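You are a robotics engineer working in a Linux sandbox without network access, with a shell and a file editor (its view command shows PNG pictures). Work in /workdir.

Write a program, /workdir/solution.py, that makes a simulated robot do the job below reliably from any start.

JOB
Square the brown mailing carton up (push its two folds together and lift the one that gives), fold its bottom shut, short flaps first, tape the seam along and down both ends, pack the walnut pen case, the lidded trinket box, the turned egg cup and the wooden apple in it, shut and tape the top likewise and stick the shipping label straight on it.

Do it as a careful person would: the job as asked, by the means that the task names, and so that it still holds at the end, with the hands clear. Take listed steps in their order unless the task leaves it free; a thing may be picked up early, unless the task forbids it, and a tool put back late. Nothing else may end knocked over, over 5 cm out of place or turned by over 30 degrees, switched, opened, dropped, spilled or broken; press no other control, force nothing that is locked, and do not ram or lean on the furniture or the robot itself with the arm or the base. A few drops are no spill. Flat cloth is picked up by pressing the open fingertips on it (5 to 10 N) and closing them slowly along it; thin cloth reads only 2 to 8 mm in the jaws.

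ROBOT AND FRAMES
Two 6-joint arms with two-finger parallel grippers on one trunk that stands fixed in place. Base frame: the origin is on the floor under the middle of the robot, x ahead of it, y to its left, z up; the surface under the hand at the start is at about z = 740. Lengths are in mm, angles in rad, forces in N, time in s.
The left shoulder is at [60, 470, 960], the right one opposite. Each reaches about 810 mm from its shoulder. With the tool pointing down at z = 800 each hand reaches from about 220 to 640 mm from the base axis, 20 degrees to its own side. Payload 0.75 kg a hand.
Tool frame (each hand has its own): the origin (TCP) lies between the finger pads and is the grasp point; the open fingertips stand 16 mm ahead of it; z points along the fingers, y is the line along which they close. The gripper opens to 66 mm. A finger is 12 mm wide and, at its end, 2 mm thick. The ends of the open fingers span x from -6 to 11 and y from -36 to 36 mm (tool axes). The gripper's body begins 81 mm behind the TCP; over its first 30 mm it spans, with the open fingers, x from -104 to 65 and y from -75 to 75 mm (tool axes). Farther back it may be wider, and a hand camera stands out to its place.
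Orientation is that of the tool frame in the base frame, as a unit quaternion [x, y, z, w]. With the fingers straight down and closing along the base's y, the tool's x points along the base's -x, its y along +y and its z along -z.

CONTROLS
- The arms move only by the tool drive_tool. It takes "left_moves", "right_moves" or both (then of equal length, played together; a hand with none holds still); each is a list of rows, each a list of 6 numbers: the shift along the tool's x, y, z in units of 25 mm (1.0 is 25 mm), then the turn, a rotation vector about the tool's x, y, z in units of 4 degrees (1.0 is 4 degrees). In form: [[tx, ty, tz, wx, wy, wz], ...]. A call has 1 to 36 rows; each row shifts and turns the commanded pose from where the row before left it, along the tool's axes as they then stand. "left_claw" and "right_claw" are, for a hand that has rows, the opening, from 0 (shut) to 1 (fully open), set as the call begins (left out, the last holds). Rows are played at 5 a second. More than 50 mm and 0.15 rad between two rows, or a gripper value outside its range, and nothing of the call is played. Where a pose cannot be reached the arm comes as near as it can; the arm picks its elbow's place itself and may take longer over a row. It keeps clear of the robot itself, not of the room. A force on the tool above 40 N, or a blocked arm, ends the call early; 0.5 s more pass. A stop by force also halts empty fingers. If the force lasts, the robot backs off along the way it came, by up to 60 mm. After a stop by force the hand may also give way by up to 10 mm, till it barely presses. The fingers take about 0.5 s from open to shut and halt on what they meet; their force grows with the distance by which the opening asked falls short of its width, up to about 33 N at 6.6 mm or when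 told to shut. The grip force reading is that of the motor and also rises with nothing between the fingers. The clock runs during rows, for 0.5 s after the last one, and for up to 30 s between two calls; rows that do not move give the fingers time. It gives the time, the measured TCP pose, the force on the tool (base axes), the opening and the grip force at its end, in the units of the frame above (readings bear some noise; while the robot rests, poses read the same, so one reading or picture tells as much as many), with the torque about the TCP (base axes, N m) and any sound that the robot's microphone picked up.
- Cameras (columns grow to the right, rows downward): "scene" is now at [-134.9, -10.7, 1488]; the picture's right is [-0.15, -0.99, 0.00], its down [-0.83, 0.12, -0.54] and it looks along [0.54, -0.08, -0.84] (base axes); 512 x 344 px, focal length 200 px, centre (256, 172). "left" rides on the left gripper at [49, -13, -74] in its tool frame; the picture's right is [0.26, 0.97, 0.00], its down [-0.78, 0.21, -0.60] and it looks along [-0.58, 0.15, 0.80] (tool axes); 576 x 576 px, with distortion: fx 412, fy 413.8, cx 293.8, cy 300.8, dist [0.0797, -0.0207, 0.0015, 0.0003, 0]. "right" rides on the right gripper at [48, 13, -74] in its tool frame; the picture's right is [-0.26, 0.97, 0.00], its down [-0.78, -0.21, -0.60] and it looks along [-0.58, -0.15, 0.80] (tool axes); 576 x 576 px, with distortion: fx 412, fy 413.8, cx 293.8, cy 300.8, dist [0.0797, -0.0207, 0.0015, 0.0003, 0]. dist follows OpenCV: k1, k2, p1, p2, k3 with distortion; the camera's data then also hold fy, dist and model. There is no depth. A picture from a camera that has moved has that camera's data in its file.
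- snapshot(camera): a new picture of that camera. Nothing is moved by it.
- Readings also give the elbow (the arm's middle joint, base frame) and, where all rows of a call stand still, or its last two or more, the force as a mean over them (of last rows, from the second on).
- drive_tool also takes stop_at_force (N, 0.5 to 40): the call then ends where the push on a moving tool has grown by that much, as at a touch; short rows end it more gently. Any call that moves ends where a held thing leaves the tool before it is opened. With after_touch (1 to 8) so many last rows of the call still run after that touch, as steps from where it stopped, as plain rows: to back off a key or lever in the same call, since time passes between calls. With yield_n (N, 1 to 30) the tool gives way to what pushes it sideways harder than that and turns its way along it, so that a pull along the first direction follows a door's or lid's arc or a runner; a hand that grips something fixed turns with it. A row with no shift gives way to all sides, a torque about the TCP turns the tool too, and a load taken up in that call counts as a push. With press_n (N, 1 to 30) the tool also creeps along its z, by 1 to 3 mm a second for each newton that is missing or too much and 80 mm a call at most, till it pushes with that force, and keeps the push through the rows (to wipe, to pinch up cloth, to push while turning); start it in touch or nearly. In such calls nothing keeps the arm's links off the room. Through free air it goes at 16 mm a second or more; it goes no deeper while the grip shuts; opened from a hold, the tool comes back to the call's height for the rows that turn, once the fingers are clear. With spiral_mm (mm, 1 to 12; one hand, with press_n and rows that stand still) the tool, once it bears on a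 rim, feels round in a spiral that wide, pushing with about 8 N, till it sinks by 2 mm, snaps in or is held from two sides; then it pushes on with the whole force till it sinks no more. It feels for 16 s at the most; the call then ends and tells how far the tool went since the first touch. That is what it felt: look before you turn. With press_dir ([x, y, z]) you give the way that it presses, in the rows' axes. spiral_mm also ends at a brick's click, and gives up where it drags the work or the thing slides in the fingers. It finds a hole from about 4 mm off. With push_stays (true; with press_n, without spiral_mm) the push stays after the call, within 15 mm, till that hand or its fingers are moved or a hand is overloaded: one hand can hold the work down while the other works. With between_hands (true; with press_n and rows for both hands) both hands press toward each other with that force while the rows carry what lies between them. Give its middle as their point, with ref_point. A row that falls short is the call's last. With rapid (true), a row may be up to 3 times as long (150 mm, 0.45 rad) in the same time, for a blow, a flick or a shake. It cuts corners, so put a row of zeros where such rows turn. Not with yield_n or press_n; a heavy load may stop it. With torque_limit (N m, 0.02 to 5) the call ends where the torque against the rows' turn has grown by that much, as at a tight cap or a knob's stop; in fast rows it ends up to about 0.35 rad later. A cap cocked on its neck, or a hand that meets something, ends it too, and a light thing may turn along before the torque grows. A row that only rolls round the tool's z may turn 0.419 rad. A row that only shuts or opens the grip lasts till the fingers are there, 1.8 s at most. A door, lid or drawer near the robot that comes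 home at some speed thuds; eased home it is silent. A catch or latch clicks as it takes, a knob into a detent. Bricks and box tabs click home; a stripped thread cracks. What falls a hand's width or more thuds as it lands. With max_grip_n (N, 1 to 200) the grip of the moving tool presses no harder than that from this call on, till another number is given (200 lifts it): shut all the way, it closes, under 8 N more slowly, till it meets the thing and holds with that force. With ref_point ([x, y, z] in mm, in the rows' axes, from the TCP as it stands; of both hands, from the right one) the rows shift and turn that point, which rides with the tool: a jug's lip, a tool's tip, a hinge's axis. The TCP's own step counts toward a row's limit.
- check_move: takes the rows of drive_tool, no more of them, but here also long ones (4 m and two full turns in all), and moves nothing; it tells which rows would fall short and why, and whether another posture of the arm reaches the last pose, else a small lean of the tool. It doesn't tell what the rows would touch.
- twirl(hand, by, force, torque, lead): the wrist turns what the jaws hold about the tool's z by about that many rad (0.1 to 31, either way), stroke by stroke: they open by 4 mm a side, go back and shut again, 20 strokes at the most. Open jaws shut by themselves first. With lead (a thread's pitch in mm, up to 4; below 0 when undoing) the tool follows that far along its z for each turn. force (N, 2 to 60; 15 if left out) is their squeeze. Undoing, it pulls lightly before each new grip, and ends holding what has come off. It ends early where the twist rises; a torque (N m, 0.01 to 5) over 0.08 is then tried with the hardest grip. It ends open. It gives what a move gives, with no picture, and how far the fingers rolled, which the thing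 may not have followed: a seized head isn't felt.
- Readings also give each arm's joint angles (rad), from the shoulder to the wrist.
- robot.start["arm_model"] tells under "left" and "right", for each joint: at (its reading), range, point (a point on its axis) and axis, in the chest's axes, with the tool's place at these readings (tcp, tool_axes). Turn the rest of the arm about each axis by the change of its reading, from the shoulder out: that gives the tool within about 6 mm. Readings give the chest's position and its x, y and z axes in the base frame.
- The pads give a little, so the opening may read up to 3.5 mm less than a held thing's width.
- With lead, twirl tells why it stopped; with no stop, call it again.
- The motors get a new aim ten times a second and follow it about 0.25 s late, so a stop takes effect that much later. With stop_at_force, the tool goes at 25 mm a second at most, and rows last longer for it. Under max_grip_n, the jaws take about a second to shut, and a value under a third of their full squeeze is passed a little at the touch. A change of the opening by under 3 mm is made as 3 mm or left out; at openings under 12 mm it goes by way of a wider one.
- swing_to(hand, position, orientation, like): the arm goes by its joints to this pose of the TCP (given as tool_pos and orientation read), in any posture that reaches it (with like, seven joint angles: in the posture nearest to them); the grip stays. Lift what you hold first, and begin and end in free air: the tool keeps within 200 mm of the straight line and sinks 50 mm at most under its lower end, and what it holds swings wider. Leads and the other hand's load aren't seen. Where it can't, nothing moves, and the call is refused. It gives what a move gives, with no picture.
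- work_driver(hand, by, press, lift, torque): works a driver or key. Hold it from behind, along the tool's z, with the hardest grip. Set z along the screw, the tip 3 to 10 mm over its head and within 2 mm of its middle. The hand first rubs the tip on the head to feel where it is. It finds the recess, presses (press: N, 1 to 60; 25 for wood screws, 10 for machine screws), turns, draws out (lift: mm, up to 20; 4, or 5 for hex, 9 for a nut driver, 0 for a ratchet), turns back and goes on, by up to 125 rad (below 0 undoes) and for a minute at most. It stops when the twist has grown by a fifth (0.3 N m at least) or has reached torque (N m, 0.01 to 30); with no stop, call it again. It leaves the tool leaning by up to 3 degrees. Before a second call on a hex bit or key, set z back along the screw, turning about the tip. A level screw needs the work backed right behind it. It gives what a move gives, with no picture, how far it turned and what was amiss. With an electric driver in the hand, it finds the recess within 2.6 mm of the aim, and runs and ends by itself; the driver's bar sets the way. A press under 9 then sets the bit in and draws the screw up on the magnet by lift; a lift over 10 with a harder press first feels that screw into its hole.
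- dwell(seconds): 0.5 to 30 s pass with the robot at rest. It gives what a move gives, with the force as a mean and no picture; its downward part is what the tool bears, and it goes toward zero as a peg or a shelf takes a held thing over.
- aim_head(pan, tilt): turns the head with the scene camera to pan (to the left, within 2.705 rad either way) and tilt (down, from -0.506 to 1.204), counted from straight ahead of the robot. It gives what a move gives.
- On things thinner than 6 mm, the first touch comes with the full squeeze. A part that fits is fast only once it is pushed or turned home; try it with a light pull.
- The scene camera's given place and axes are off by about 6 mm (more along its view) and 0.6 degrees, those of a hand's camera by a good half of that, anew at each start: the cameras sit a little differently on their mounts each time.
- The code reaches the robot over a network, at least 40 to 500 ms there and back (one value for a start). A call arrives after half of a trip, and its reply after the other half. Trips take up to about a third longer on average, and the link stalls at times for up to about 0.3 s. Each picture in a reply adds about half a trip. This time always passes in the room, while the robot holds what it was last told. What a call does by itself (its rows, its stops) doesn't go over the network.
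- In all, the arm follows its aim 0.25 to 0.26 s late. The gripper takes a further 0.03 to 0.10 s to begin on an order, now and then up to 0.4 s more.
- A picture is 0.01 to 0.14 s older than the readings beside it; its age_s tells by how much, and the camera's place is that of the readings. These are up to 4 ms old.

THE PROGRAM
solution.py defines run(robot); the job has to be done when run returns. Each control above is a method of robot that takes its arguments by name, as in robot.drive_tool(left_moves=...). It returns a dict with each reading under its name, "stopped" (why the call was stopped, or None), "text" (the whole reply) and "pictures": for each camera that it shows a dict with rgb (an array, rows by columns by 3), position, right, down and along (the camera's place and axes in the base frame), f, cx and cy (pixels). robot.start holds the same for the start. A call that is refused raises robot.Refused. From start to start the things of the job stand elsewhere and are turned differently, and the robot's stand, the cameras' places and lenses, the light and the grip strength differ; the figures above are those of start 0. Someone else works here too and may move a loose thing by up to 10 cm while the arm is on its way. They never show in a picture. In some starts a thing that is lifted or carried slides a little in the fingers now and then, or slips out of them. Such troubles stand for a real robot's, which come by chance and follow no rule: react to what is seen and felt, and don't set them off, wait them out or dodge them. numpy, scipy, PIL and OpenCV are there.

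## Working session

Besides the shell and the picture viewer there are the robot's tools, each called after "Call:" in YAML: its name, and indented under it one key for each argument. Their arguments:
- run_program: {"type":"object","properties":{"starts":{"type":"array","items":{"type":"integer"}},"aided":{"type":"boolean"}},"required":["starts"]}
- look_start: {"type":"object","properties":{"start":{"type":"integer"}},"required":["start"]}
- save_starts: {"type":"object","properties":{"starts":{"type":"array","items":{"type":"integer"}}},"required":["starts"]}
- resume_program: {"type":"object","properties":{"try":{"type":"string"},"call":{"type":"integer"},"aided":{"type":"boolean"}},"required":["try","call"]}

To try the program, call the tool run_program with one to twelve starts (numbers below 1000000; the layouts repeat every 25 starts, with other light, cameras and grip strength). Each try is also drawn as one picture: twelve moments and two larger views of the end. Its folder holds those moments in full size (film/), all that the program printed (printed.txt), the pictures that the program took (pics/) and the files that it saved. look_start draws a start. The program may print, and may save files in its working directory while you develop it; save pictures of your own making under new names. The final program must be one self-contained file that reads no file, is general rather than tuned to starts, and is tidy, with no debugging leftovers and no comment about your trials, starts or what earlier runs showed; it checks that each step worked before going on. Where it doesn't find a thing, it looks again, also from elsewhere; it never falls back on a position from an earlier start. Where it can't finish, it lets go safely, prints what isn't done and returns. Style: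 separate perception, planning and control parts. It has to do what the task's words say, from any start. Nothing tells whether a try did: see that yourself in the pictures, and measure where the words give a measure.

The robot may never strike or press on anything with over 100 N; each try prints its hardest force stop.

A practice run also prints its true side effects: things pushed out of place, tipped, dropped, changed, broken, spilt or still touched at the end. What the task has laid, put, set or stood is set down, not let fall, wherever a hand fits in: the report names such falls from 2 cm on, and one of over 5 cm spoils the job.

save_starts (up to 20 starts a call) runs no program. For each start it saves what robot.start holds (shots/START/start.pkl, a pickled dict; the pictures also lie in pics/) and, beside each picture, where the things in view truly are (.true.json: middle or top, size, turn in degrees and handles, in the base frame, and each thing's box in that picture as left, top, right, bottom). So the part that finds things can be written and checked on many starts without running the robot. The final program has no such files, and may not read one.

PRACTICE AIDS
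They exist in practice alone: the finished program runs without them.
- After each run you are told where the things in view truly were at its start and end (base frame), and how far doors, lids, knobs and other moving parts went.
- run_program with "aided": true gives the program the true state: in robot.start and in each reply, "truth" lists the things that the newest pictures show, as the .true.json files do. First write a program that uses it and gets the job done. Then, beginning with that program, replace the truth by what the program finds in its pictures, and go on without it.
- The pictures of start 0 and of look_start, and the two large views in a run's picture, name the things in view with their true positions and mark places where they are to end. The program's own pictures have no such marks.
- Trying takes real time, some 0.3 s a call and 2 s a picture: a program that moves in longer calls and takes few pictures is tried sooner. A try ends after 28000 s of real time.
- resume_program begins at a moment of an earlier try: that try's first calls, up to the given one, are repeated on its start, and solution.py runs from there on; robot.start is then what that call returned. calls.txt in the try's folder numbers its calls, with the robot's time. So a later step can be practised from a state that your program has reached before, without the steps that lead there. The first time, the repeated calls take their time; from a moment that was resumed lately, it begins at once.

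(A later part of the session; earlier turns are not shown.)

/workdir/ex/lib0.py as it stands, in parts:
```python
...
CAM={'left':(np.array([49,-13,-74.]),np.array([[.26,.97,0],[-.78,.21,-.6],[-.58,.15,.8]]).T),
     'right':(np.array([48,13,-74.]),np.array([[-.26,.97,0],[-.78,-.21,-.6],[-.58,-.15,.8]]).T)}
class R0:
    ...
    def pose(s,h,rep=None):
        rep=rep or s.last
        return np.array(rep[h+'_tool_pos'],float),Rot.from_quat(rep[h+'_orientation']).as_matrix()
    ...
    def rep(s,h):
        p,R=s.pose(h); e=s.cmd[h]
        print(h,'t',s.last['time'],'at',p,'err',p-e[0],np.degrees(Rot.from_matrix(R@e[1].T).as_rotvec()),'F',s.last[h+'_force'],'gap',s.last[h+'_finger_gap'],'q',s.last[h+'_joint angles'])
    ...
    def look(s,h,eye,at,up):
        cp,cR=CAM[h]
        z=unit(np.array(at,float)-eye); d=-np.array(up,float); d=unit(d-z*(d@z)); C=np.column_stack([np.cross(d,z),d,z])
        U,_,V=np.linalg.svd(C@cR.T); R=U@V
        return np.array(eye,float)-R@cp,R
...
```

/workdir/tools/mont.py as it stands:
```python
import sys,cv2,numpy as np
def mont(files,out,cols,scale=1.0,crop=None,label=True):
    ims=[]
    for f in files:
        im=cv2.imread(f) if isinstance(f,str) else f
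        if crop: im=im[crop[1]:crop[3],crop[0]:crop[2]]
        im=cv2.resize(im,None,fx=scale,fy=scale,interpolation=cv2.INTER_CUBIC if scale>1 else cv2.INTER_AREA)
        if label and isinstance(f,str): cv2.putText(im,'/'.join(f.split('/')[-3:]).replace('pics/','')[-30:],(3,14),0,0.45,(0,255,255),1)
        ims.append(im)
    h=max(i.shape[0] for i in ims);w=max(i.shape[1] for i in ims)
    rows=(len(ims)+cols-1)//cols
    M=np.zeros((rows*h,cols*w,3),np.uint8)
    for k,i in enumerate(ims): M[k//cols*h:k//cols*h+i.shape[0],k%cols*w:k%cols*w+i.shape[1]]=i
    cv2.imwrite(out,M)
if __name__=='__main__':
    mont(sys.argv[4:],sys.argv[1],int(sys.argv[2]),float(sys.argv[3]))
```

View /workdir/tmp/m.png

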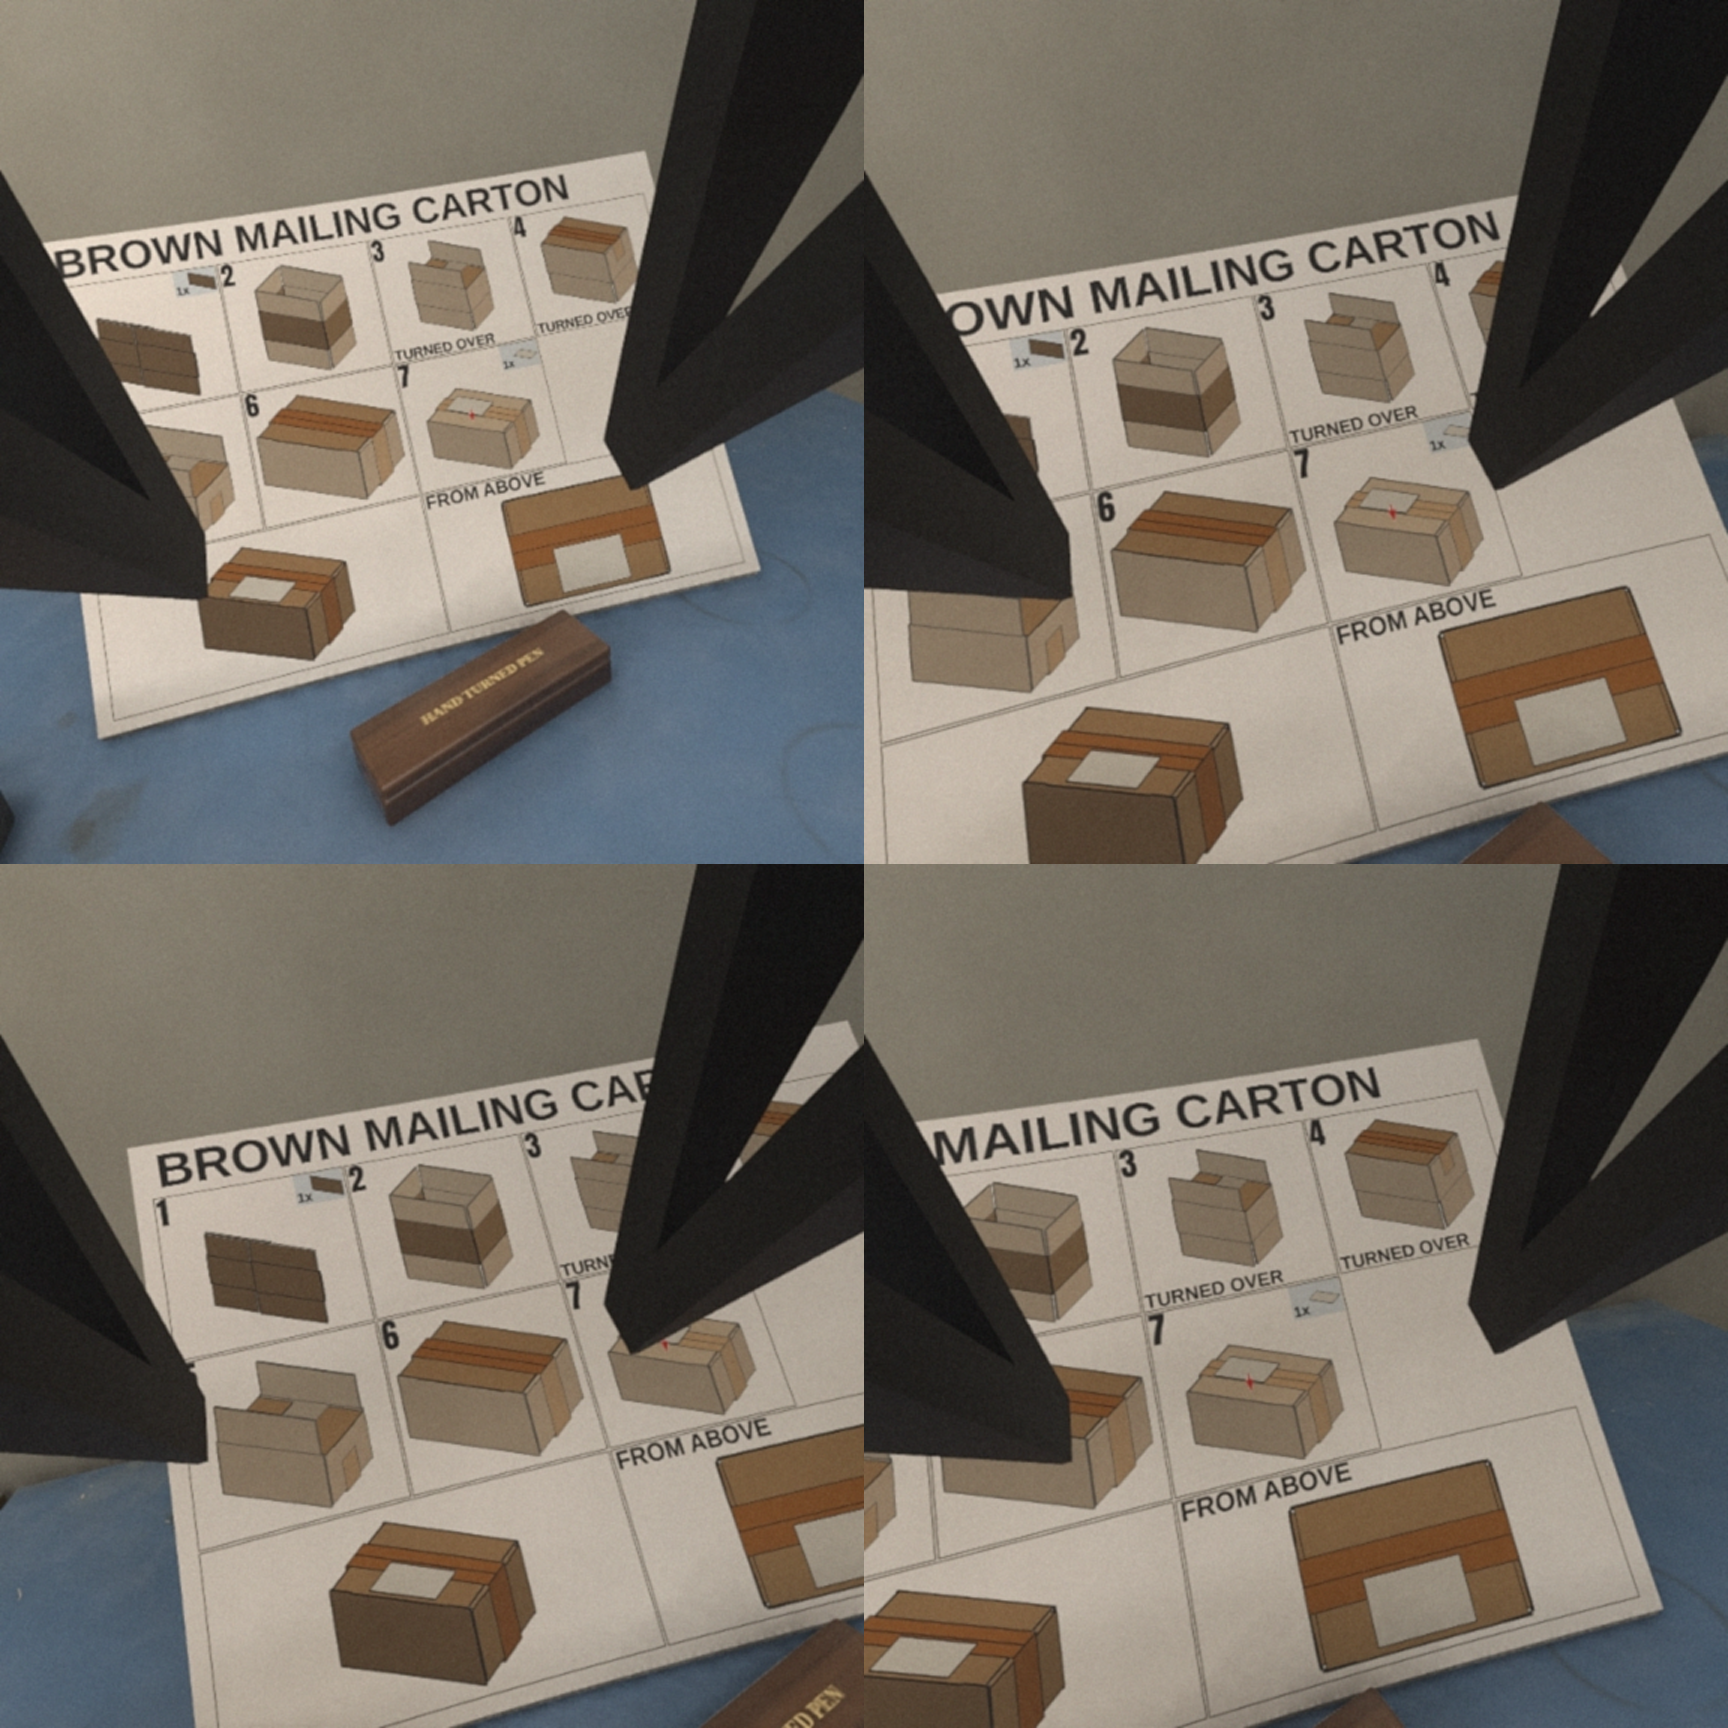

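View /workdir/tmp/m2.png

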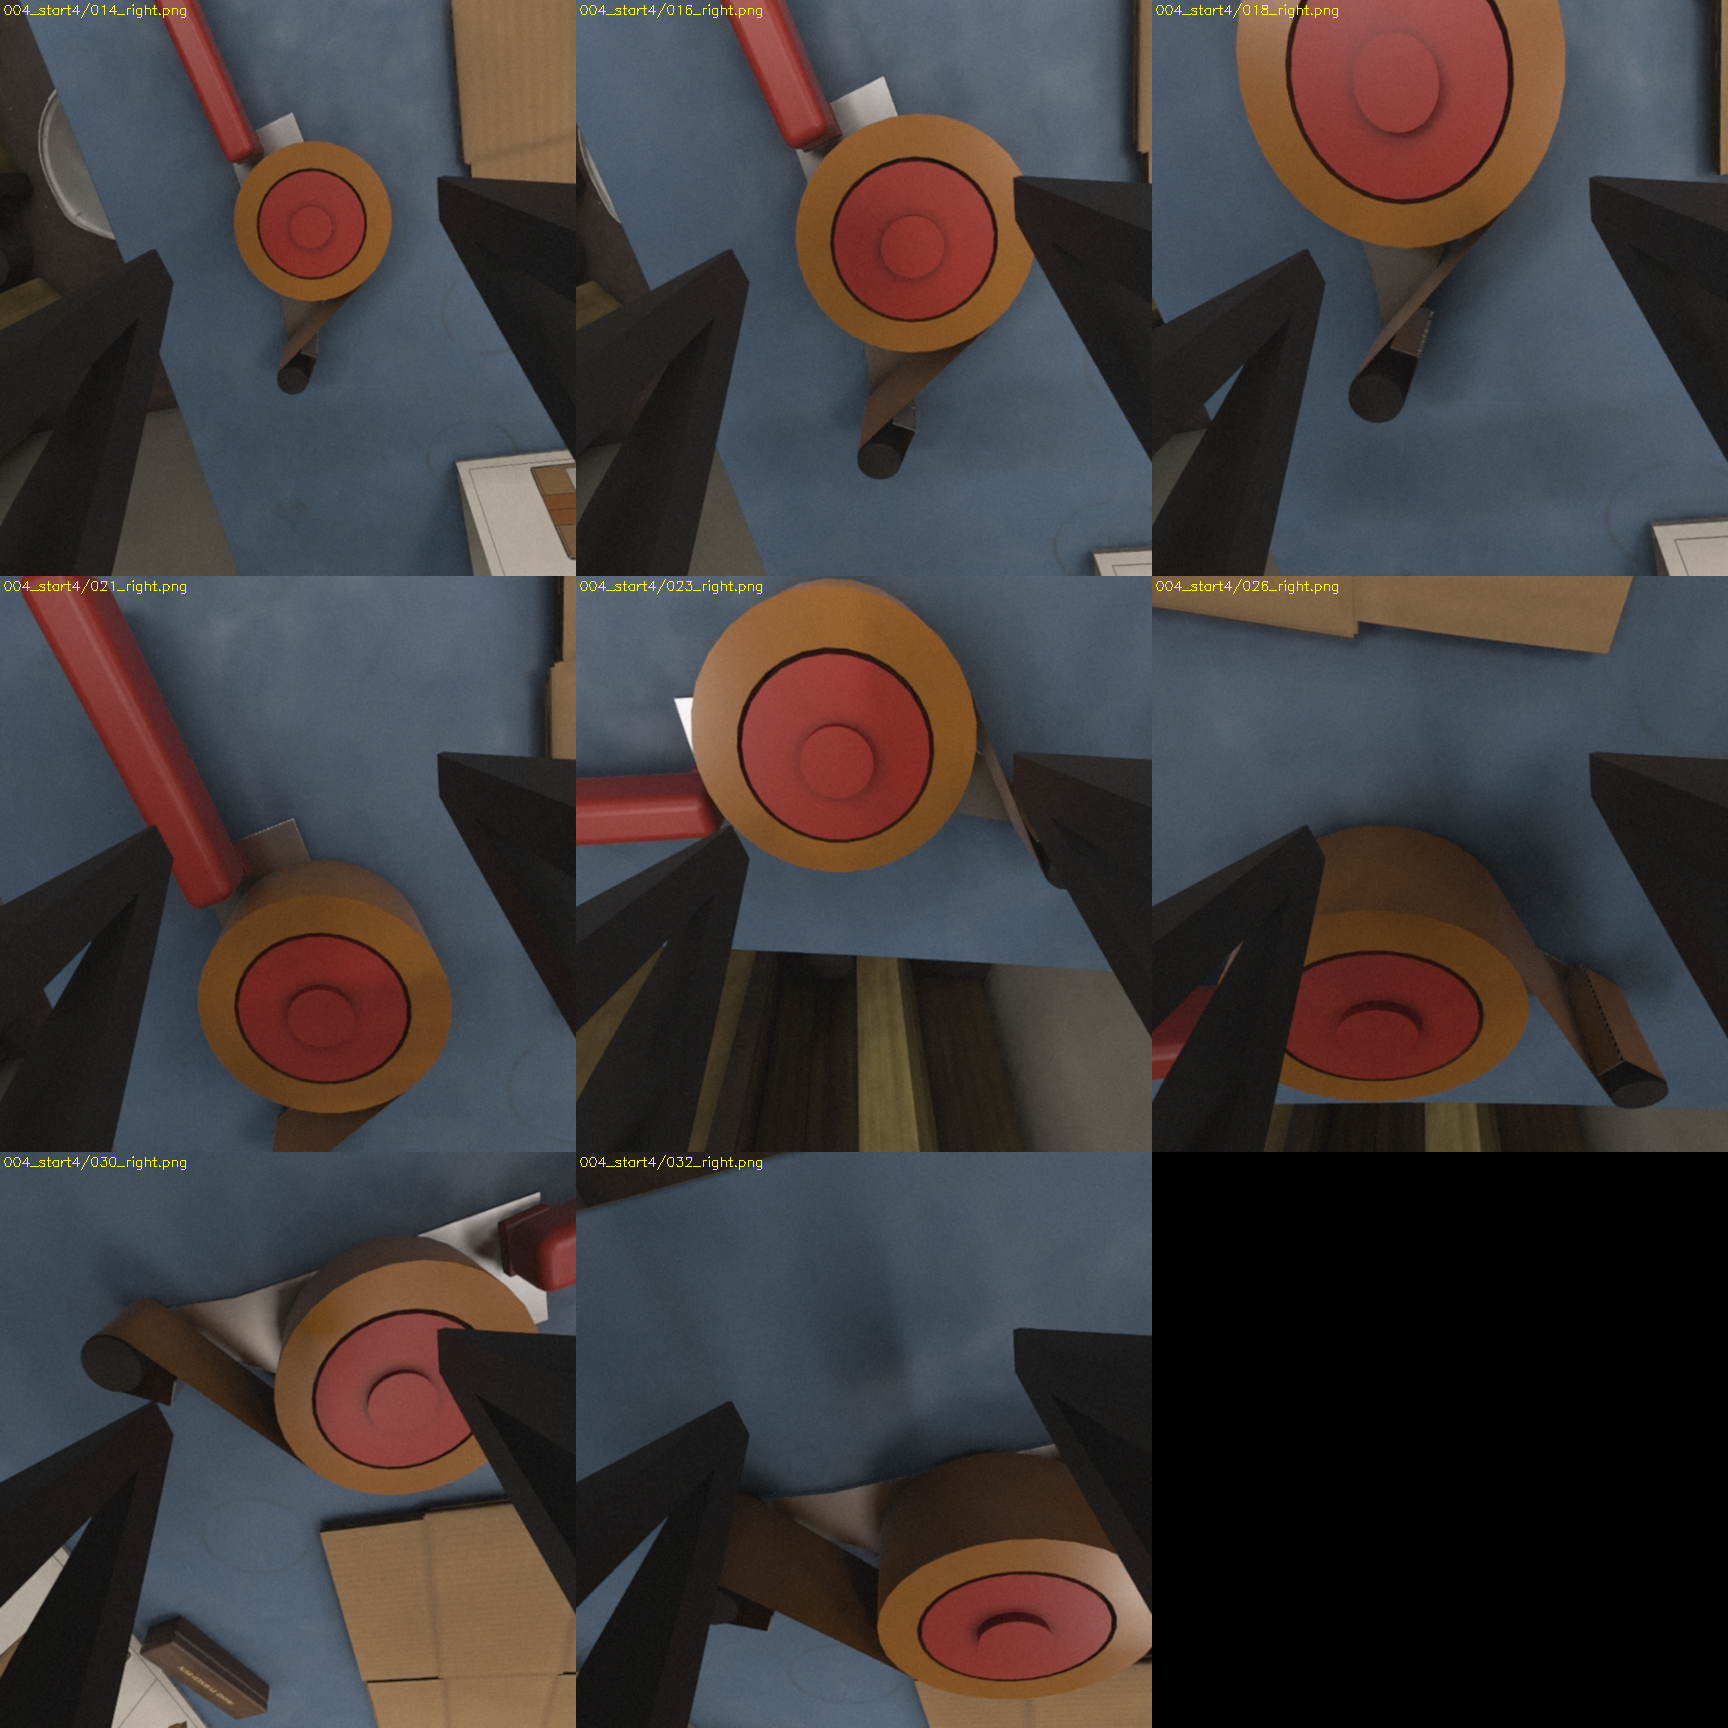

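View /workdir/tmp/m3.png

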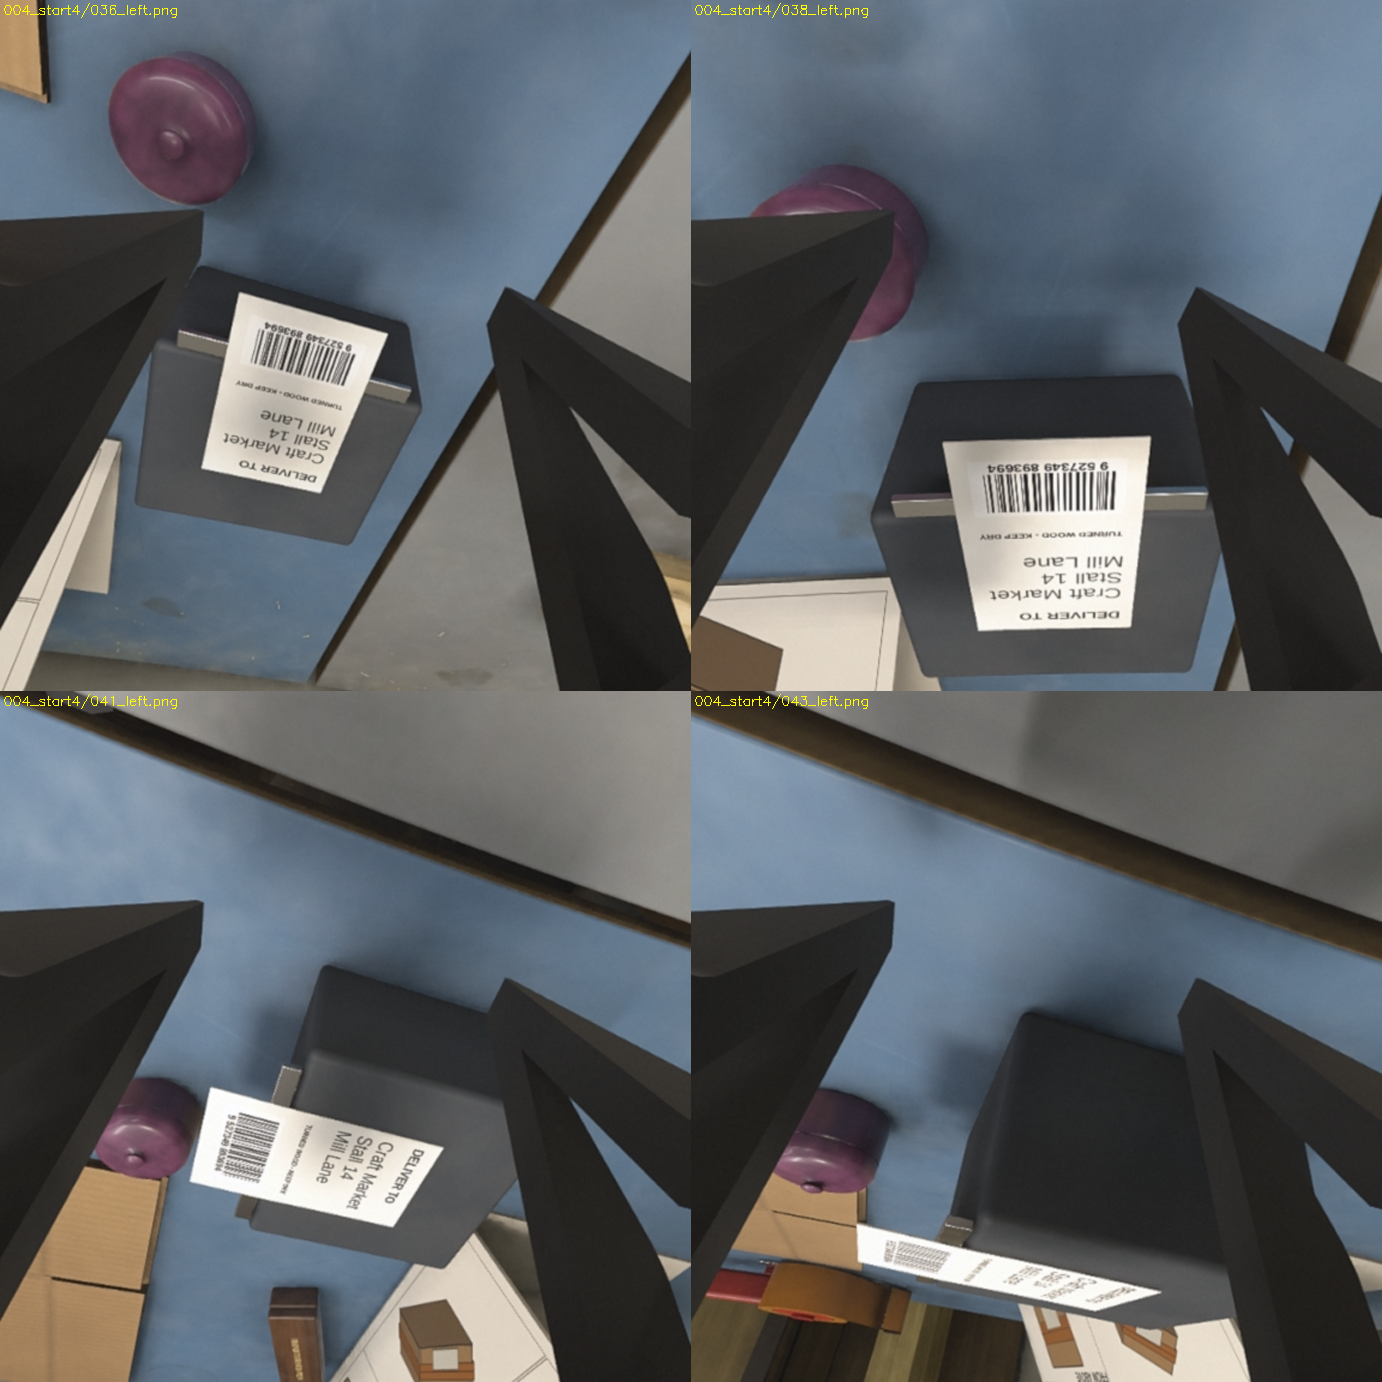

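```bash
cd /workdir
cat > ex/kin.py <<'E'
SIDE={'left':-1.0,'right':1.0}
LIMITS=np.array([[-3.054,3.054],[-1.815,1.221],[0.035,3.106],[-3.054,3.054],[-1.832,2.199],[-3.054,3.054]])
def rx(a):
    c,s=np.cos(a),np.sin(a); return np.array([[1,0,0],[0,c,-s],[0,s,c]])
def ry(a):
    c,s=np.cos(a),np.sin(a); return np.array([[c,0,s],[0,1,0],[-s,0,c]])
def rz(a):
    c,s=np.cos(a),np.sin(a); return np.array([[c,-s,0],[s,c,0],[0,0,1]])
TOOL=np.array([[0,0,1.],[0,1,0],[-1,0,0]])
REACH=199.7
def fk(h,q,full=False):
    s=SIDE[h]; S=np.array([60,-470*s,960.])
    R1=rz(s*q[0]); R2=R1@ry(q[1]); E=S+R2@np.array([60,0,300.])
    R3=R2@ry(q[2]-np.pi/2); W=E+R3[:,0]*300
    R4=R3@rx(s*q[3]); R5=R4@ry(q[4]); R6=R5@rx(s*q[5])
    p=W+R6[:,0]*REACH
    if full: return p,R6@TOOL,[S,S,E,W,W,W],[np.array([0,0,s]),R1[:,1],R2[:,1],s*R3[:,0],R4[:,1],s*R5[:,0]]
    return p,R6@TOOL
def ik(h,p,R,near=None):
    s=SIDE[h]; W=np.asarray(p,float)-R[:,2]*REACH-np.array([60,-470*s,960.])
    q0=s*np.arctan2(W[1],W[0]); r=np.hypot(W[0],W[1]); d=np.hypot(r,W[2]); a=np.hypot(60,300); b=300.
    c=(d*d-a*a-b*b)/(2*a*b)
    if abs(c)>1: return None
    bend=np.arccos(c); off=np.arctan2(60,300)
    q1=np.arctan2(r,W[2])-np.arctan2(b*np.sin(bend),a+b*c)-off; q2=bend+off
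    M=(rz(s*q0)@ry(q1+q2-np.pi/2)).T@R@TOOL.T
    best=None
    for sg in (1,-1):
        q4=sg*np.arccos(np.clip(M[0,0],-1,1)); q3=s*np.arctan2(sg*M[1,0],-sg*M[2,0]); q5=s*np.arctan2(sg*M[0,1],sg*M[0,2])
        q=np.array([q0,q1,q2,q3,q4,q5])
        cost=np.abs(q-near)[3:].sum() if near is not None else abs(q3)
        if best is None or cost<best[0]: best=(cost,q)
    return best[1]
def okq(q,m=0.05): return q is not None and np.all(q>LIMITS[:,0]+m) and np.all(q<LIMITS[:,1]-m)
def jq(rep,h): return np.delete(np.array(rep[h+'_joint angles'],float),2)
E
cat > tmp/a.py <<'E'
exec(open('ex/lib0.py').read()); exec(open('ex/kin.py').read())
np.set_printoptions(precision=3)
for s in [0,1,2,7,11]:
    d=pickle.load(open(f'shots/{s}/start.pkl','rb'))
    for h in ('left','right'):
        q=jq(d,h); p,R=fk(h,q); R2=Rot.from_quat(d[h+'_orientation']).as_matrix()
        c=d['pictures'][h]; C=np.column_stack([c['right'],c['down'],c['along']])
        print(s,h,p-d[h+'_tool_pos'],np.degrees(Rot.from_matrix(R@R2.T).as_rotvec()),ik(h,p,R)-q,'cam',R2.T@(c['position']-d[h+'_tool_pos']),np.degrees(Rot.from_matrix(R2.T@C).as_rotvec()),c['f'],c['fy'],c['cx'],c['cy'])
    c=d['pictures']['scene']; print(c['position'],c['f'],c['rgb'].shape, d['chest position'])
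L=pickle.load(open('runs/004_start4/log.pkl','rb'))
print(L[0].keys()); print({k:v for k,v in L[0]['pictures']['right'].items() if k!='rgb'})
E
python3 tmp/a.py;  python3 tools/mont.py tmp/m.png 2 1.3 shots/{22,11,9,18}/pics/000_scene.png
```

```text
0 left [ 0.052  0.015 -0.609] [ 0.043  0.045 -0.054] [ 0.  0. -0.  0. -0.  0.] cam [ 48.218 -13.138 -74.716] [-31.169 -23.994  72.389] 412.0 413.8 293.8 300.8
0 right [0.396 0.631 0.388] [0.017 0.113 0.057] [-0.  0.  0. -0.  0. -0.] cam [ 48.242  13.058 -74.056] [-25.637 -33.315 100.819] 412.0 413.8 293.8 300.8
[-134.9  -10.7 1488. ] 199.6 (344, 512, 3) [0.0, -0.1, 959.9]
1 left [ 0.095 -0.3   -0.38 ] [ 0.026  0.064 -0.051] [0. 0. 0. 0. 0. 0.] cam [ 48.047 -12.343 -74.607] [-31.209 -23.994  72.431] 412.0 413.8 293.8 300.8
1 right [0.331 0.48  0.548] [ 0.091 -0.013 -0.   ] [-0. -0.  0.  0. -0. -0.] cam [ 49.034  13.103 -73.723] [-25.728 -33.336 100.826] 412.0 413.8 293.8 300.8
[-129.1  -29.4 1501.3] 249.3 (344, 512, 3) [-0.0, 0.0, 959.9]
2 left [-0.196 -0.432  0.072] [ 0.03   0.082 -0.064] [-0. -0.  0. -0. -0.  0.] cam [ 48.297 -12.743 -74.751] [-31.227 -23.927  72.452] 412.0 413.8 293.8 300.8
2 right [0.054 0.652 0.146] [0.012 0.151 0.056] [ 0. -0. -0.  0.  0.  0.] cam [ 48.84   12.855 -74.097] [-25.655 -33.269 100.771] 412.0 413.8 293.8 300.8
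[-126.8   -1.2 1496.8] 202.1 (344, 512, 3) [0.2, -0.1, 960.0]
7 left [ 0.023 -0.214  0.081] [-0.049  0.05   0.017] [ 0. -0.  0.  0. -0.  0.] cam [ 48.041 -12.885 -74.635] [-31.161 -24.004  72.443] 412.0 413.8 293.8 300.8
7 right [0.825 0.039 0.165] [-0.019  0.029  0.111] [-0.  0. -0.  0.  0.  0.] cam [ 48.892  12.756 -73.789] [-25.644 -33.432 100.795] 412.0 413.8 293.8 300.8
[-127.9   -1.8 1495.4] 258.7 (344, 512, 3) [0.2, 0.1, 959.9]
11 left [-0.288  0.004 -0.194] [-0.085  0.159 -0.057] [-0.  0.  0.  0. -0. -0.] cam [ 47.834 -12.609 -74.775] [-31.046 -23.921  72.38 ] 412.0 413.8 293.8 300.8
11 right [ 0.43  -0.03   0.057] [-0.035  0.066  0.   ] [-0. -0. -0.  0.  0. -0.] cam [ 48.662  12.948 -73.747] [-25.602 -33.31  100.804] 412.0 413.8 293.8 300.8
[-147.4  -33.3 1483.3] 228.3 (344, 512, 3) [-0.0, 0.1, 960.1]
dict_keys(['stopped', 'text', 'taken', 'truth', 'pictures'])
{'position': array([ 423.5, -186.7, 1032.3]), 'right': array([0.227, 0.967, 0.116]), 'down': array([ 0.392, -0.2  ,  0.898]), 'along': array([ 0.892, -0.159, -0.424]), 'f': 412.0, 'cx': 293.8, 'cy': 300.8, 'fy': 413.8, 'dist': array([ 0.08 , -0.021,  0.002,  0.   ,  0.   ]), 'model': 'radial', 'age_s': 0.048}
```

View /workdir/tmp/m.png

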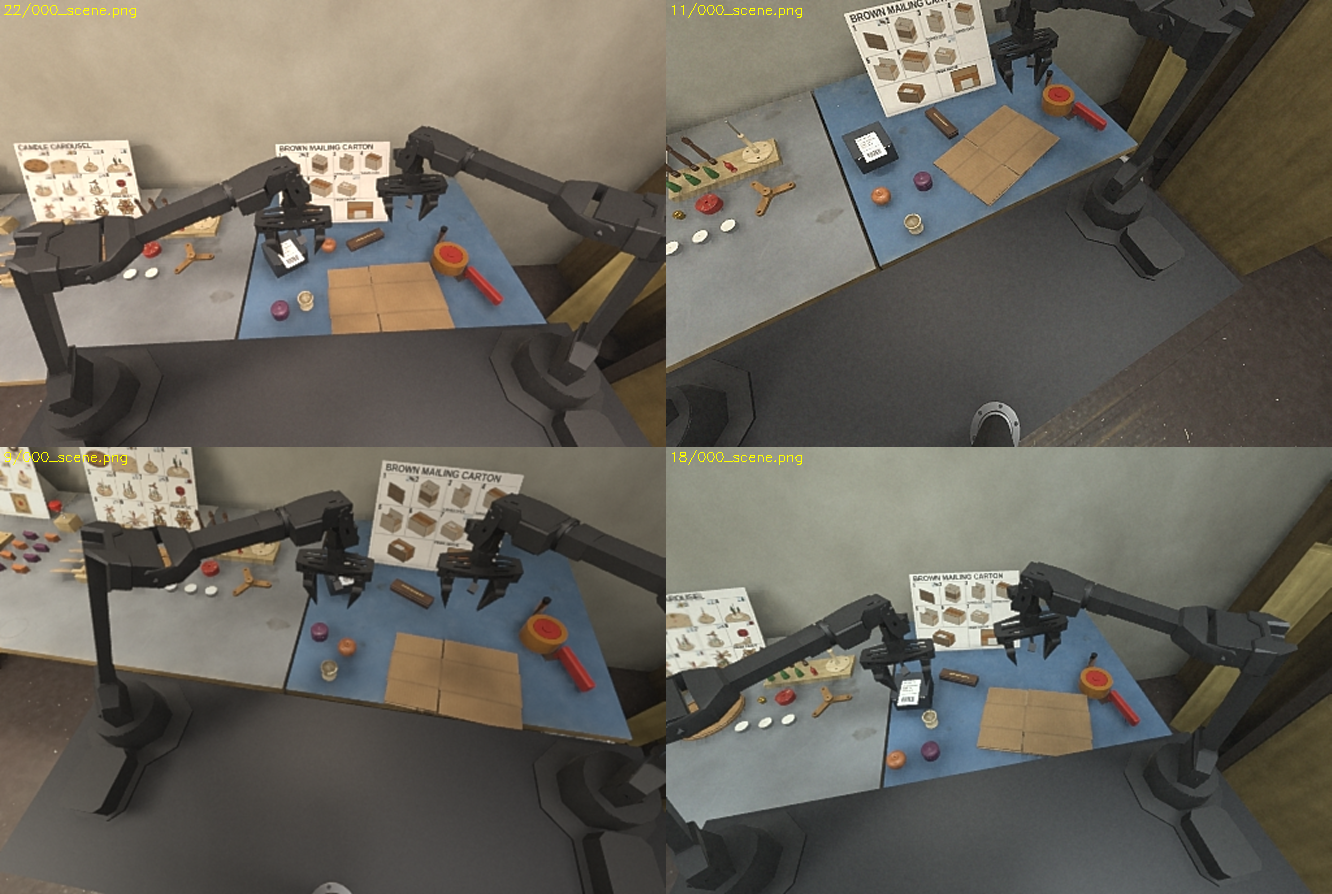

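```bash
cd /workdir; cat > ex/e2.py <<'E'
def jmove(A,h,q1,**kw):
    q0=A.q[h]
    n=1
    while True:
        P=[fk(h,q0+(q1-q0)*k/n) for k in range(n+1)]
        if all(np.linalg.norm(a[0]-b[0])<35 and np.linalg.norm(Rot.from_matrix(a[1].T@b[1]).as_rotvec())<0.12 for a,b in zip(P,P[1:])): break
        n+=1
    if min(p[0][2] for p in P)<850 or max(p[0][0] for p in P)>640: return None
    rows,end=A.rows(h,P[1:],n=1)
    for i in range(0,len(rows),36):
        A.last=A.r.drive_tool(**{h+'_moves':rows[i:i+36]},**kw)
        if A.last['stopped']: print('STOP',A.last['stopped'])
    A.cmd[h]=end; A.q[h]=q1
    return A.last
def run(robot):
    A=R0(robot); A.q={h:ik(h,*A.cmd[h]) for h in SIDE}
    T={t['name']:t for t in robot.start['truth']} if isinstance(robot.start['truth'],list) else robot.start['truth']
    t=T['brown mailing carton inside']; a=np.radians(t['yaw']); ex=np.array([np.cos(a),np.sin(a),0]); ey=np.array([-np.sin(a),np.cos(a),0])
    c=np.array(t['top'])+45*ey+70*ex; c[2]=745
    rng=np.random.default_rng(int(c[0]))
    park={'left':np.array([0.2,0.0,1.5,0,1.6,0]),'right':np.array([0.0,0.0,1.5,0,1.6,0])}
    out=[]
    for h in SIDE: jmove(A,h,park[h])
    s=robot.snapshot(camera='scene'); out.append(dict(h='scene',pic=s['pictures']['scene']))
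    for h in SIDE:
        n=0
        while n<22:
            eye=c+np.array([rng.uniform(-250,150),rng.uniform(-300,300),rng.uniform(200,450)])
            at=c+np.array([rng.uniform(-30,30),rng.uniform(-30,30),0])
            ang=rng.uniform(0,6.28)
            p,R=A.look(h,eye,at,[np.cos(ang),np.sin(ang),0]); R2=R@ry(np.radians(8)); p=eye-R2@CAM[h][0]; R=R2
            q=ik(h,p,R)
            if not okq(q,0.1) or q[4]<0.25 or abs(q[3])>1.7 or p[2]<880 or R[2,2]>0.1 or abs(q[5])>2.6: continue
            if np.linalg.norm(eye-c)<330: continue
            q0=A.q[h].copy()
            r=jmove(A,h,q)
            if r is None: continue
            s=robot.snapshot(camera=h); n+=1
            out.append(dict(h=h,q0=q0,qc=q,q=jq(r,h),pose=A.pose(h),F=r[h+'_force'],T=r[h+'_ft_torque'],pic=s['pictures'][h]))
        if jmove(A,h,park[h]) is None: print('cannot park')
    pickle.dump(dict(views=out,truth=robot.start['truth']),open('cal.pkl','wb'))
E
cat ex/lib0.py ex/kin.py ex/e2.py > solution.py
```

```text
(no output)
```

Call:
run_program:
  starts: [19,2,44]
  aided: true

```text
start 19: the program ran to its end; ended at 245 s after 101 calls; force stops 0; side effects: none; picture: runs/005_start19/film.png
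truly, at the start (base frame, mm): brown mailing carton middle [468.0, -26.0, 742.0], turned -82.0 degrees; walnut pen case middle [675.0, -151.0, 753.0], turned -90.0 degrees; brown mailing carton inside top [424.0, -32.0, 813.0], turned -82.0 degrees; lidded trinket box middle [318.0, 168.0, 761.0], turned 63.0 degrees; turned egg cup middle [423.0, 127.0, 761.0], turned -4.0 degrees; wooden apple middle [432.0, 204.0, 760.0], turned -64.0 degrees; shipping label middle [649.0, 173.0, 815.0], turned -88.0 degrees; brown mailing carton back bottom flap middle [401.0, -177.0, 751.0], turned to 0.0 degrees (shut 90.0, open 0.0); brown mailing carton back wall middle [487.0, -165.0, 751.0], turned to 178.0 degrees (shut 90.0, open 0.0); brown mailing carton front bottom flap middle [383.0, -38.0, 742.0], turned to 0.0 degrees (shut 90.0, open 0.0); brown mailing carton left bottom flap middle [382.0, -3.0, 748.0], turned to 0.0 degrees (shut 90.0, open 0.0); brown mailing carton back top flap middle [573.0, -154.0, 751.0], turned to 0.0 degrees (shut 90.0, open 0.0); brown mailing carton left wall middle [464.0, 8.0, 748.0], turned to 2.0 degrees (shut 90.0, open 0.0); red tape gun middle [474.0, -378.0, 769.0], turned 14.0 degrees; brown mailing carton front top flap middle [554.0, -15.0, 742.0], turned to 0.0 degrees (shut 90.0, open 0.0); brown mailing carton left top flap middle [545.0, 19.0, 748.0], turned to 0.0 degrees (shut 90.0, open 0.0)
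truly, at the end (base frame, mm): brown mailing carton middle [468.0, -26.0, 742.0], turned -82.0 degrees; walnut pen case middle [675.0, -151.0, 753.0], turned -90.0 degrees; brown mailing carton inside top [424.0, -32.0, 813.0], turned -82.0 degrees; lidded trinket box middle [318.0, 168.0, 761.0], turned 63.0 degrees; turned egg cup middle [423.0, 127.0, 761.0], turned -4.0 degrees; wooden apple middle [432.0, 204.0, 760.0], turned -64.0 degrees; shipping label middle [649.0, 173.0, 815.0], turned -88.0 degrees; red tape gun middle [474.0, -378.0, 769.0], turned 14.0 degrees; three-armed yoke middle [615.0, 499.0, 751.0], turned 180.0 degrees; brown mailing carton right bottom flap middle [410.0, -211.0, 744.0], turned to -0.0 degrees (shut 90.0, open 0.0); brown mailing carton right wall middle [492.0, -200.0, 744.0], turned to 2.0 degrees (shut 90.0, open 0.0); brown mailing carton back bottom flap middle [401.0, -177.0, 751.0], turned to 0.0 degrees (shut 90.0, open 0.0); brown mailing carton back wall middle [487.0, -165.0, 751.0], turned to 178.0 degrees (shut 90.0, open 0.0)
truly, parts that move: brown mailing carton back bottom flap turns from 90 (shut) to 0 (open) degrees: 0 at the start, 0 to 0 on the way, 0 at the end; brown mailing carton back wall turns from 90 (shut) to 0 (open) degrees: 178 at the start, 178 to 178 on the way, 178 at the end; brown mailing carton front bottom flap turns from 90 (shut) to 0 (open) degrees: 0 at the start, 0 to 0 on the way, 0 at the end; brown mailing carton left bottom flap turns from 90 (shut) to 0 (open) degrees: 0 at the start, 0 to 0 on the way, 0 at the end; brown mailing carton back top flap turns from 90 (shut) to 0 (open) degrees: 0 at the start, 0 to 0 on the way, 0 at the end; brown mailing carton left wall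 turns from 90 (shut) to 0 (open) degrees: 2 at the start, 2 to 2 on the way, 2 at the end; brown mailing carton front top flap turns from 90 (shut) to 0 (open) degrees: 0 at the start, 0 to 0 on the way, 0 at the end; brown mailing carton left top flap turns from 90 (shut) to 0 (open) degrees: 0 at the start, 0 to 0 on the way, 0 at the end

start 2: the program ran to its end; ended at 222 s after 95 calls; force stops 0; side effects: none; picture: runs/005_start2/film.png
truly, at the start (base frame, mm): brown mailing carton middle [427.0, -62.0, 742.0], turned -106.0 degrees; walnut pen case middle [642.0, -150.0, 753.0], turned -83.0 degrees; brown mailing carton inside top [384.0, -50.0, 813.0], turned -106.0 degrees; lidded trinket box middle [454.0, 193.0, 761.0], turned 31.0 degrees; turned egg cup middle [445.0, 114.0, 761.0], turned 172.0 degrees; wooden apple middle [282.0, 46.0, 760.0], turned -121.0 degrees; shipping label middle [599.0, 88.0, 815.0], turned -76.0 degrees; brown mailing carton back bottom flap middle [305.0, -172.0, 751.0], turned to 0.0 degrees (shut 90.0, open 0.0); brown mailing carton back wall middle [388.0, -197.0, 751.0], turned to 178.0 degrees (shut 90.0, open 0.0); brown mailing carton front bottom flap middle [344.0, -38.0, 742.0], turned to 0.0 degrees (shut 90.0, open 0.0); brown mailing carton left bottom flap middle [358.0, -6.0, 748.0], turned to 0.0 degrees (shut 90.0, open 0.0); brown mailing carton left wall middle [437.0, -29.0, 748.0], turned to 2.0 degrees (shut 90.0, open 0.0); brown mailing carton back top flap middle [471.0, -221.0, 751.0], turned to 0.0 degrees (shut 90.0, open 0.0); brown mailing carton front top flap middle [510.0, -87.0, 742.0], turned to 0.0 degrees (shut 90.0, open 0.0); brown mailing carton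 left top flap middle [516.0, -52.0, 748.0], turned to 0.0 degrees (shut 90.0, open 0.0); label feeder middle [631.0, 96.0, 777.0], turned -76.0 degrees
truly, at the end (base frame, mm): brown mailing carton middle [427.0, -62.0, 742.0], turned -106.0 degrees; walnut pen case middle [642.0, -150.0, 753.0], turned -83.0 degrees; brown mailing carton inside top [384.0, -50.0, 813.0], turned -106.0 degrees; lidded trinket box middle [454.0, 193.0, 761.0], turned 31.0 degrees; turned egg cup middle [445.0, 114.0, 761.0], turned 172.0 degrees; wooden apple middle [282.0, 46.0, 760.0], turned -121.0 degrees; shipping label middle [599.0, 88.0, 815.0], turned -76.0 degrees; red tape gun middle [435.0, -519.0, 769.0], turned 0.0 degrees; three-armed yoke middle [615.0, 399.0, 751.0], turned 180.0 degrees; brown mailing carton right top flap middle [457.0, -254.0, 744.0], turned to -0.0 degrees (shut 90.0, open 0.0); brown mailing carton back top flap middle [471.0, -221.0, 751.0], turned to 0.0 degrees (shut 90.0, open 0.0); brown mailing carton back wall middle [388.0, -197.0, 751.0], turned to 178.0 degrees (shut 90.0, open 0.0); vane hub middle [650.0, 565.0, 753.0], turned -90.0 degrees
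truly, parts that move: brown mailing carton back bottom flap turns from 90 (shut) to 0 (open) degrees: 0 at the start, 0 to 0 on the way, 0 at the end; brown mailing carton back wall turns from 90 (shut) to 0 (open) degrees: 178 at the start, 178 to 178 on the way, 178 at the end; brown mailing carton front bottom flap turns from 90 (shut) to 0 (open) degrees: 0 at the start, 0 to 0 on the way, 0 at the end; brown mailing carton left bottom flap turns from 90 (shut) to 0 (open) degrees: 0 at the start, 0 to 0 on the way, 0 at the end; brown mailing carton left wall turns from 90 (shut) to 0 (open) degrees: 2 at the start, 2 to 2 on the way, 2 at the end; brown mailing carton back top flap turns from 90 (shut) to 0 (open) degrees: 0 at the start, 0 to 0 on the way, 0 at the end; brown mailing carton front top flap turns from 90 (shut) to 0 (open) degrees: 0 at the start, 0 to 0 on the way, 0 at the end; brown mailing carton left top flap turns from 90 (shut) to 0 (open) degrees: 0 at the start, 0 to 0 on the way, 0 at the end

start 44: the program ran to its end; ended at 259 s after 101 calls; force stops 0; side effects: none; picture: runs/005_start44/film.png
truly, at the start (base frame, mm): brown mailing carton middle [468.0, -26.0, 742.0], turned -82.0 degrees; walnut pen case middle [675.0, -151.0, 753.0], turned -90.0 degrees; brown mailing carton inside top [424.0, -32.0, 813.0], turned -82.0 degrees; lidded trinket box middle [318.0, 168.0, 761.0], turned 63.0 degrees; turned egg cup middle [423.0, 127.0, 761.0], turned -4.0 degrees; wooden apple middle [432.0, 204.0, 760.0], turned -64.0 degrees; shipping label middle [649.0, 173.0, 815.0], turned -88.0 degrees; brown mailing carton back bottom flap middle [401.0, -177.0, 751.0], turned to 0.0 degrees (shut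 90.0, open 0.0); brown mailing carton back wall middle [487.0, -165.0, 751.0], turned to 178.0 degrees (shut 90.0, open 0.0); brown mailing carton front bottom flap middle [383.0, -38.0, 742.0], turned to 0.0 degrees (shut 90.0, open 0.0); brown mailing carton left bottom flap middle [382.0, -3.0, 748.0], turned to 0.0 degrees (shut 90.0, open 0.0); brown mailing carton back top flap middle [573.0, -154.0, 751.0], turned to 0.0 degrees (shut 90.0, open 0.0); brown mailing carton left wall middle [464.0, 8.0, 748.0], turned to 2.0 degrees (shut 90.0, open 0.0); red tape gun middle [474.0, -378.0, 769.0], turned 14.0 degrees; brown mailing carton left top flap middle [545.0, 19.0, 748.0], turned to 0.0 degrees (shut 90.0, open 0.0); label feeder middle [682.0, 174.0, 777.0], turned -88.0 degrees
truly, at the end (base frame, mm): brown mailing carton middle [468.0, -26.0, 742.0], turned -82.0 degrees; walnut pen case middle [675.0, -151.0, 753.0], turned -90.0 degrees; brown mailing carton inside top [424.0, -32.0, 813.0], turned -82.0 degrees; lidded trinket box middle [318.0, 168.0, 761.0], turned 63.0 degrees; turned egg cup middle [423.0, 127.0, 761.0], turned -4.0 degrees; wooden apple middle [432.0, 204.0, 760.0], turned -64.0 degrees; shipping label middle [649.0, 173.0, 815.0], turned -88.0 degrees; red tape gun middle [474.0, -378.0, 769.0], turned 14.0 degrees; three-armed yoke middle [615.0, 499.0, 751.0], turned 180.0 degrees; brown mailing carton right bottom flap middle [410.0, -211.0, 744.0], turned to -0.0 degrees (shut 90.0, open 0.0); brown mailing carton right wall middle [492.0, -200.0, 744.0], turned to 2.0 degrees (shut 90.0, open 0.0); brown mailing carton back bottom flap middle [401.0, -177.0, 751.0], turned to 0.0 degrees (shut 90.0, open 0.0);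 brown mailing carton back wall middle [487.0, -165.0, 751.0], turned to 178.0 degrees (shut 90.0, open 0.0)
truly, parts that move: brown mailing carton back bottom flap turns from 90 (shut) to 0 (open) degrees: 0 at the start, 0 to 0 on the way, 0 at the end; brown mailing carton back wall turns from 90 (shut) to 0 (open) degrees: 178 at the start, 178 to 178 on the way, 178 at the end; brown mailing carton front bottom flap turns from 90 (shut) to 0 (open) degrees: 0 at the start, 0 to 0 on the way, 0 at the end; brown mailing carton left bottom flap turns from 90 (shut) to 0 (open) degrees: 0 at the start, 0 to 0 on the way, 0 at the end; brown mailing carton back top flap turns from 90 (shut) to 0 (open) degrees: 0 at the start, 0 to 0 on the way, 0 at the end; brown mailing carton left wall turns from 90 (shut) to 0 (open) degrees: 2 at the start, 2 to 2 on the way, 2 at the end; brown mailing carton left top flap turns from 90 (shut) to 0 (open) degrees: 0 at the start, 0 to 0 on the way, 0 at the end; brown mailing carton front top flap turns from 90 (shut) to 0 (open) degrees: 0 at the start, 0 to 0 on the way, 0 at the end
```

```bash
ls /workdir/runs
```

```text
002_start1
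004_start4
005_start19
005_start2
005_start44
```

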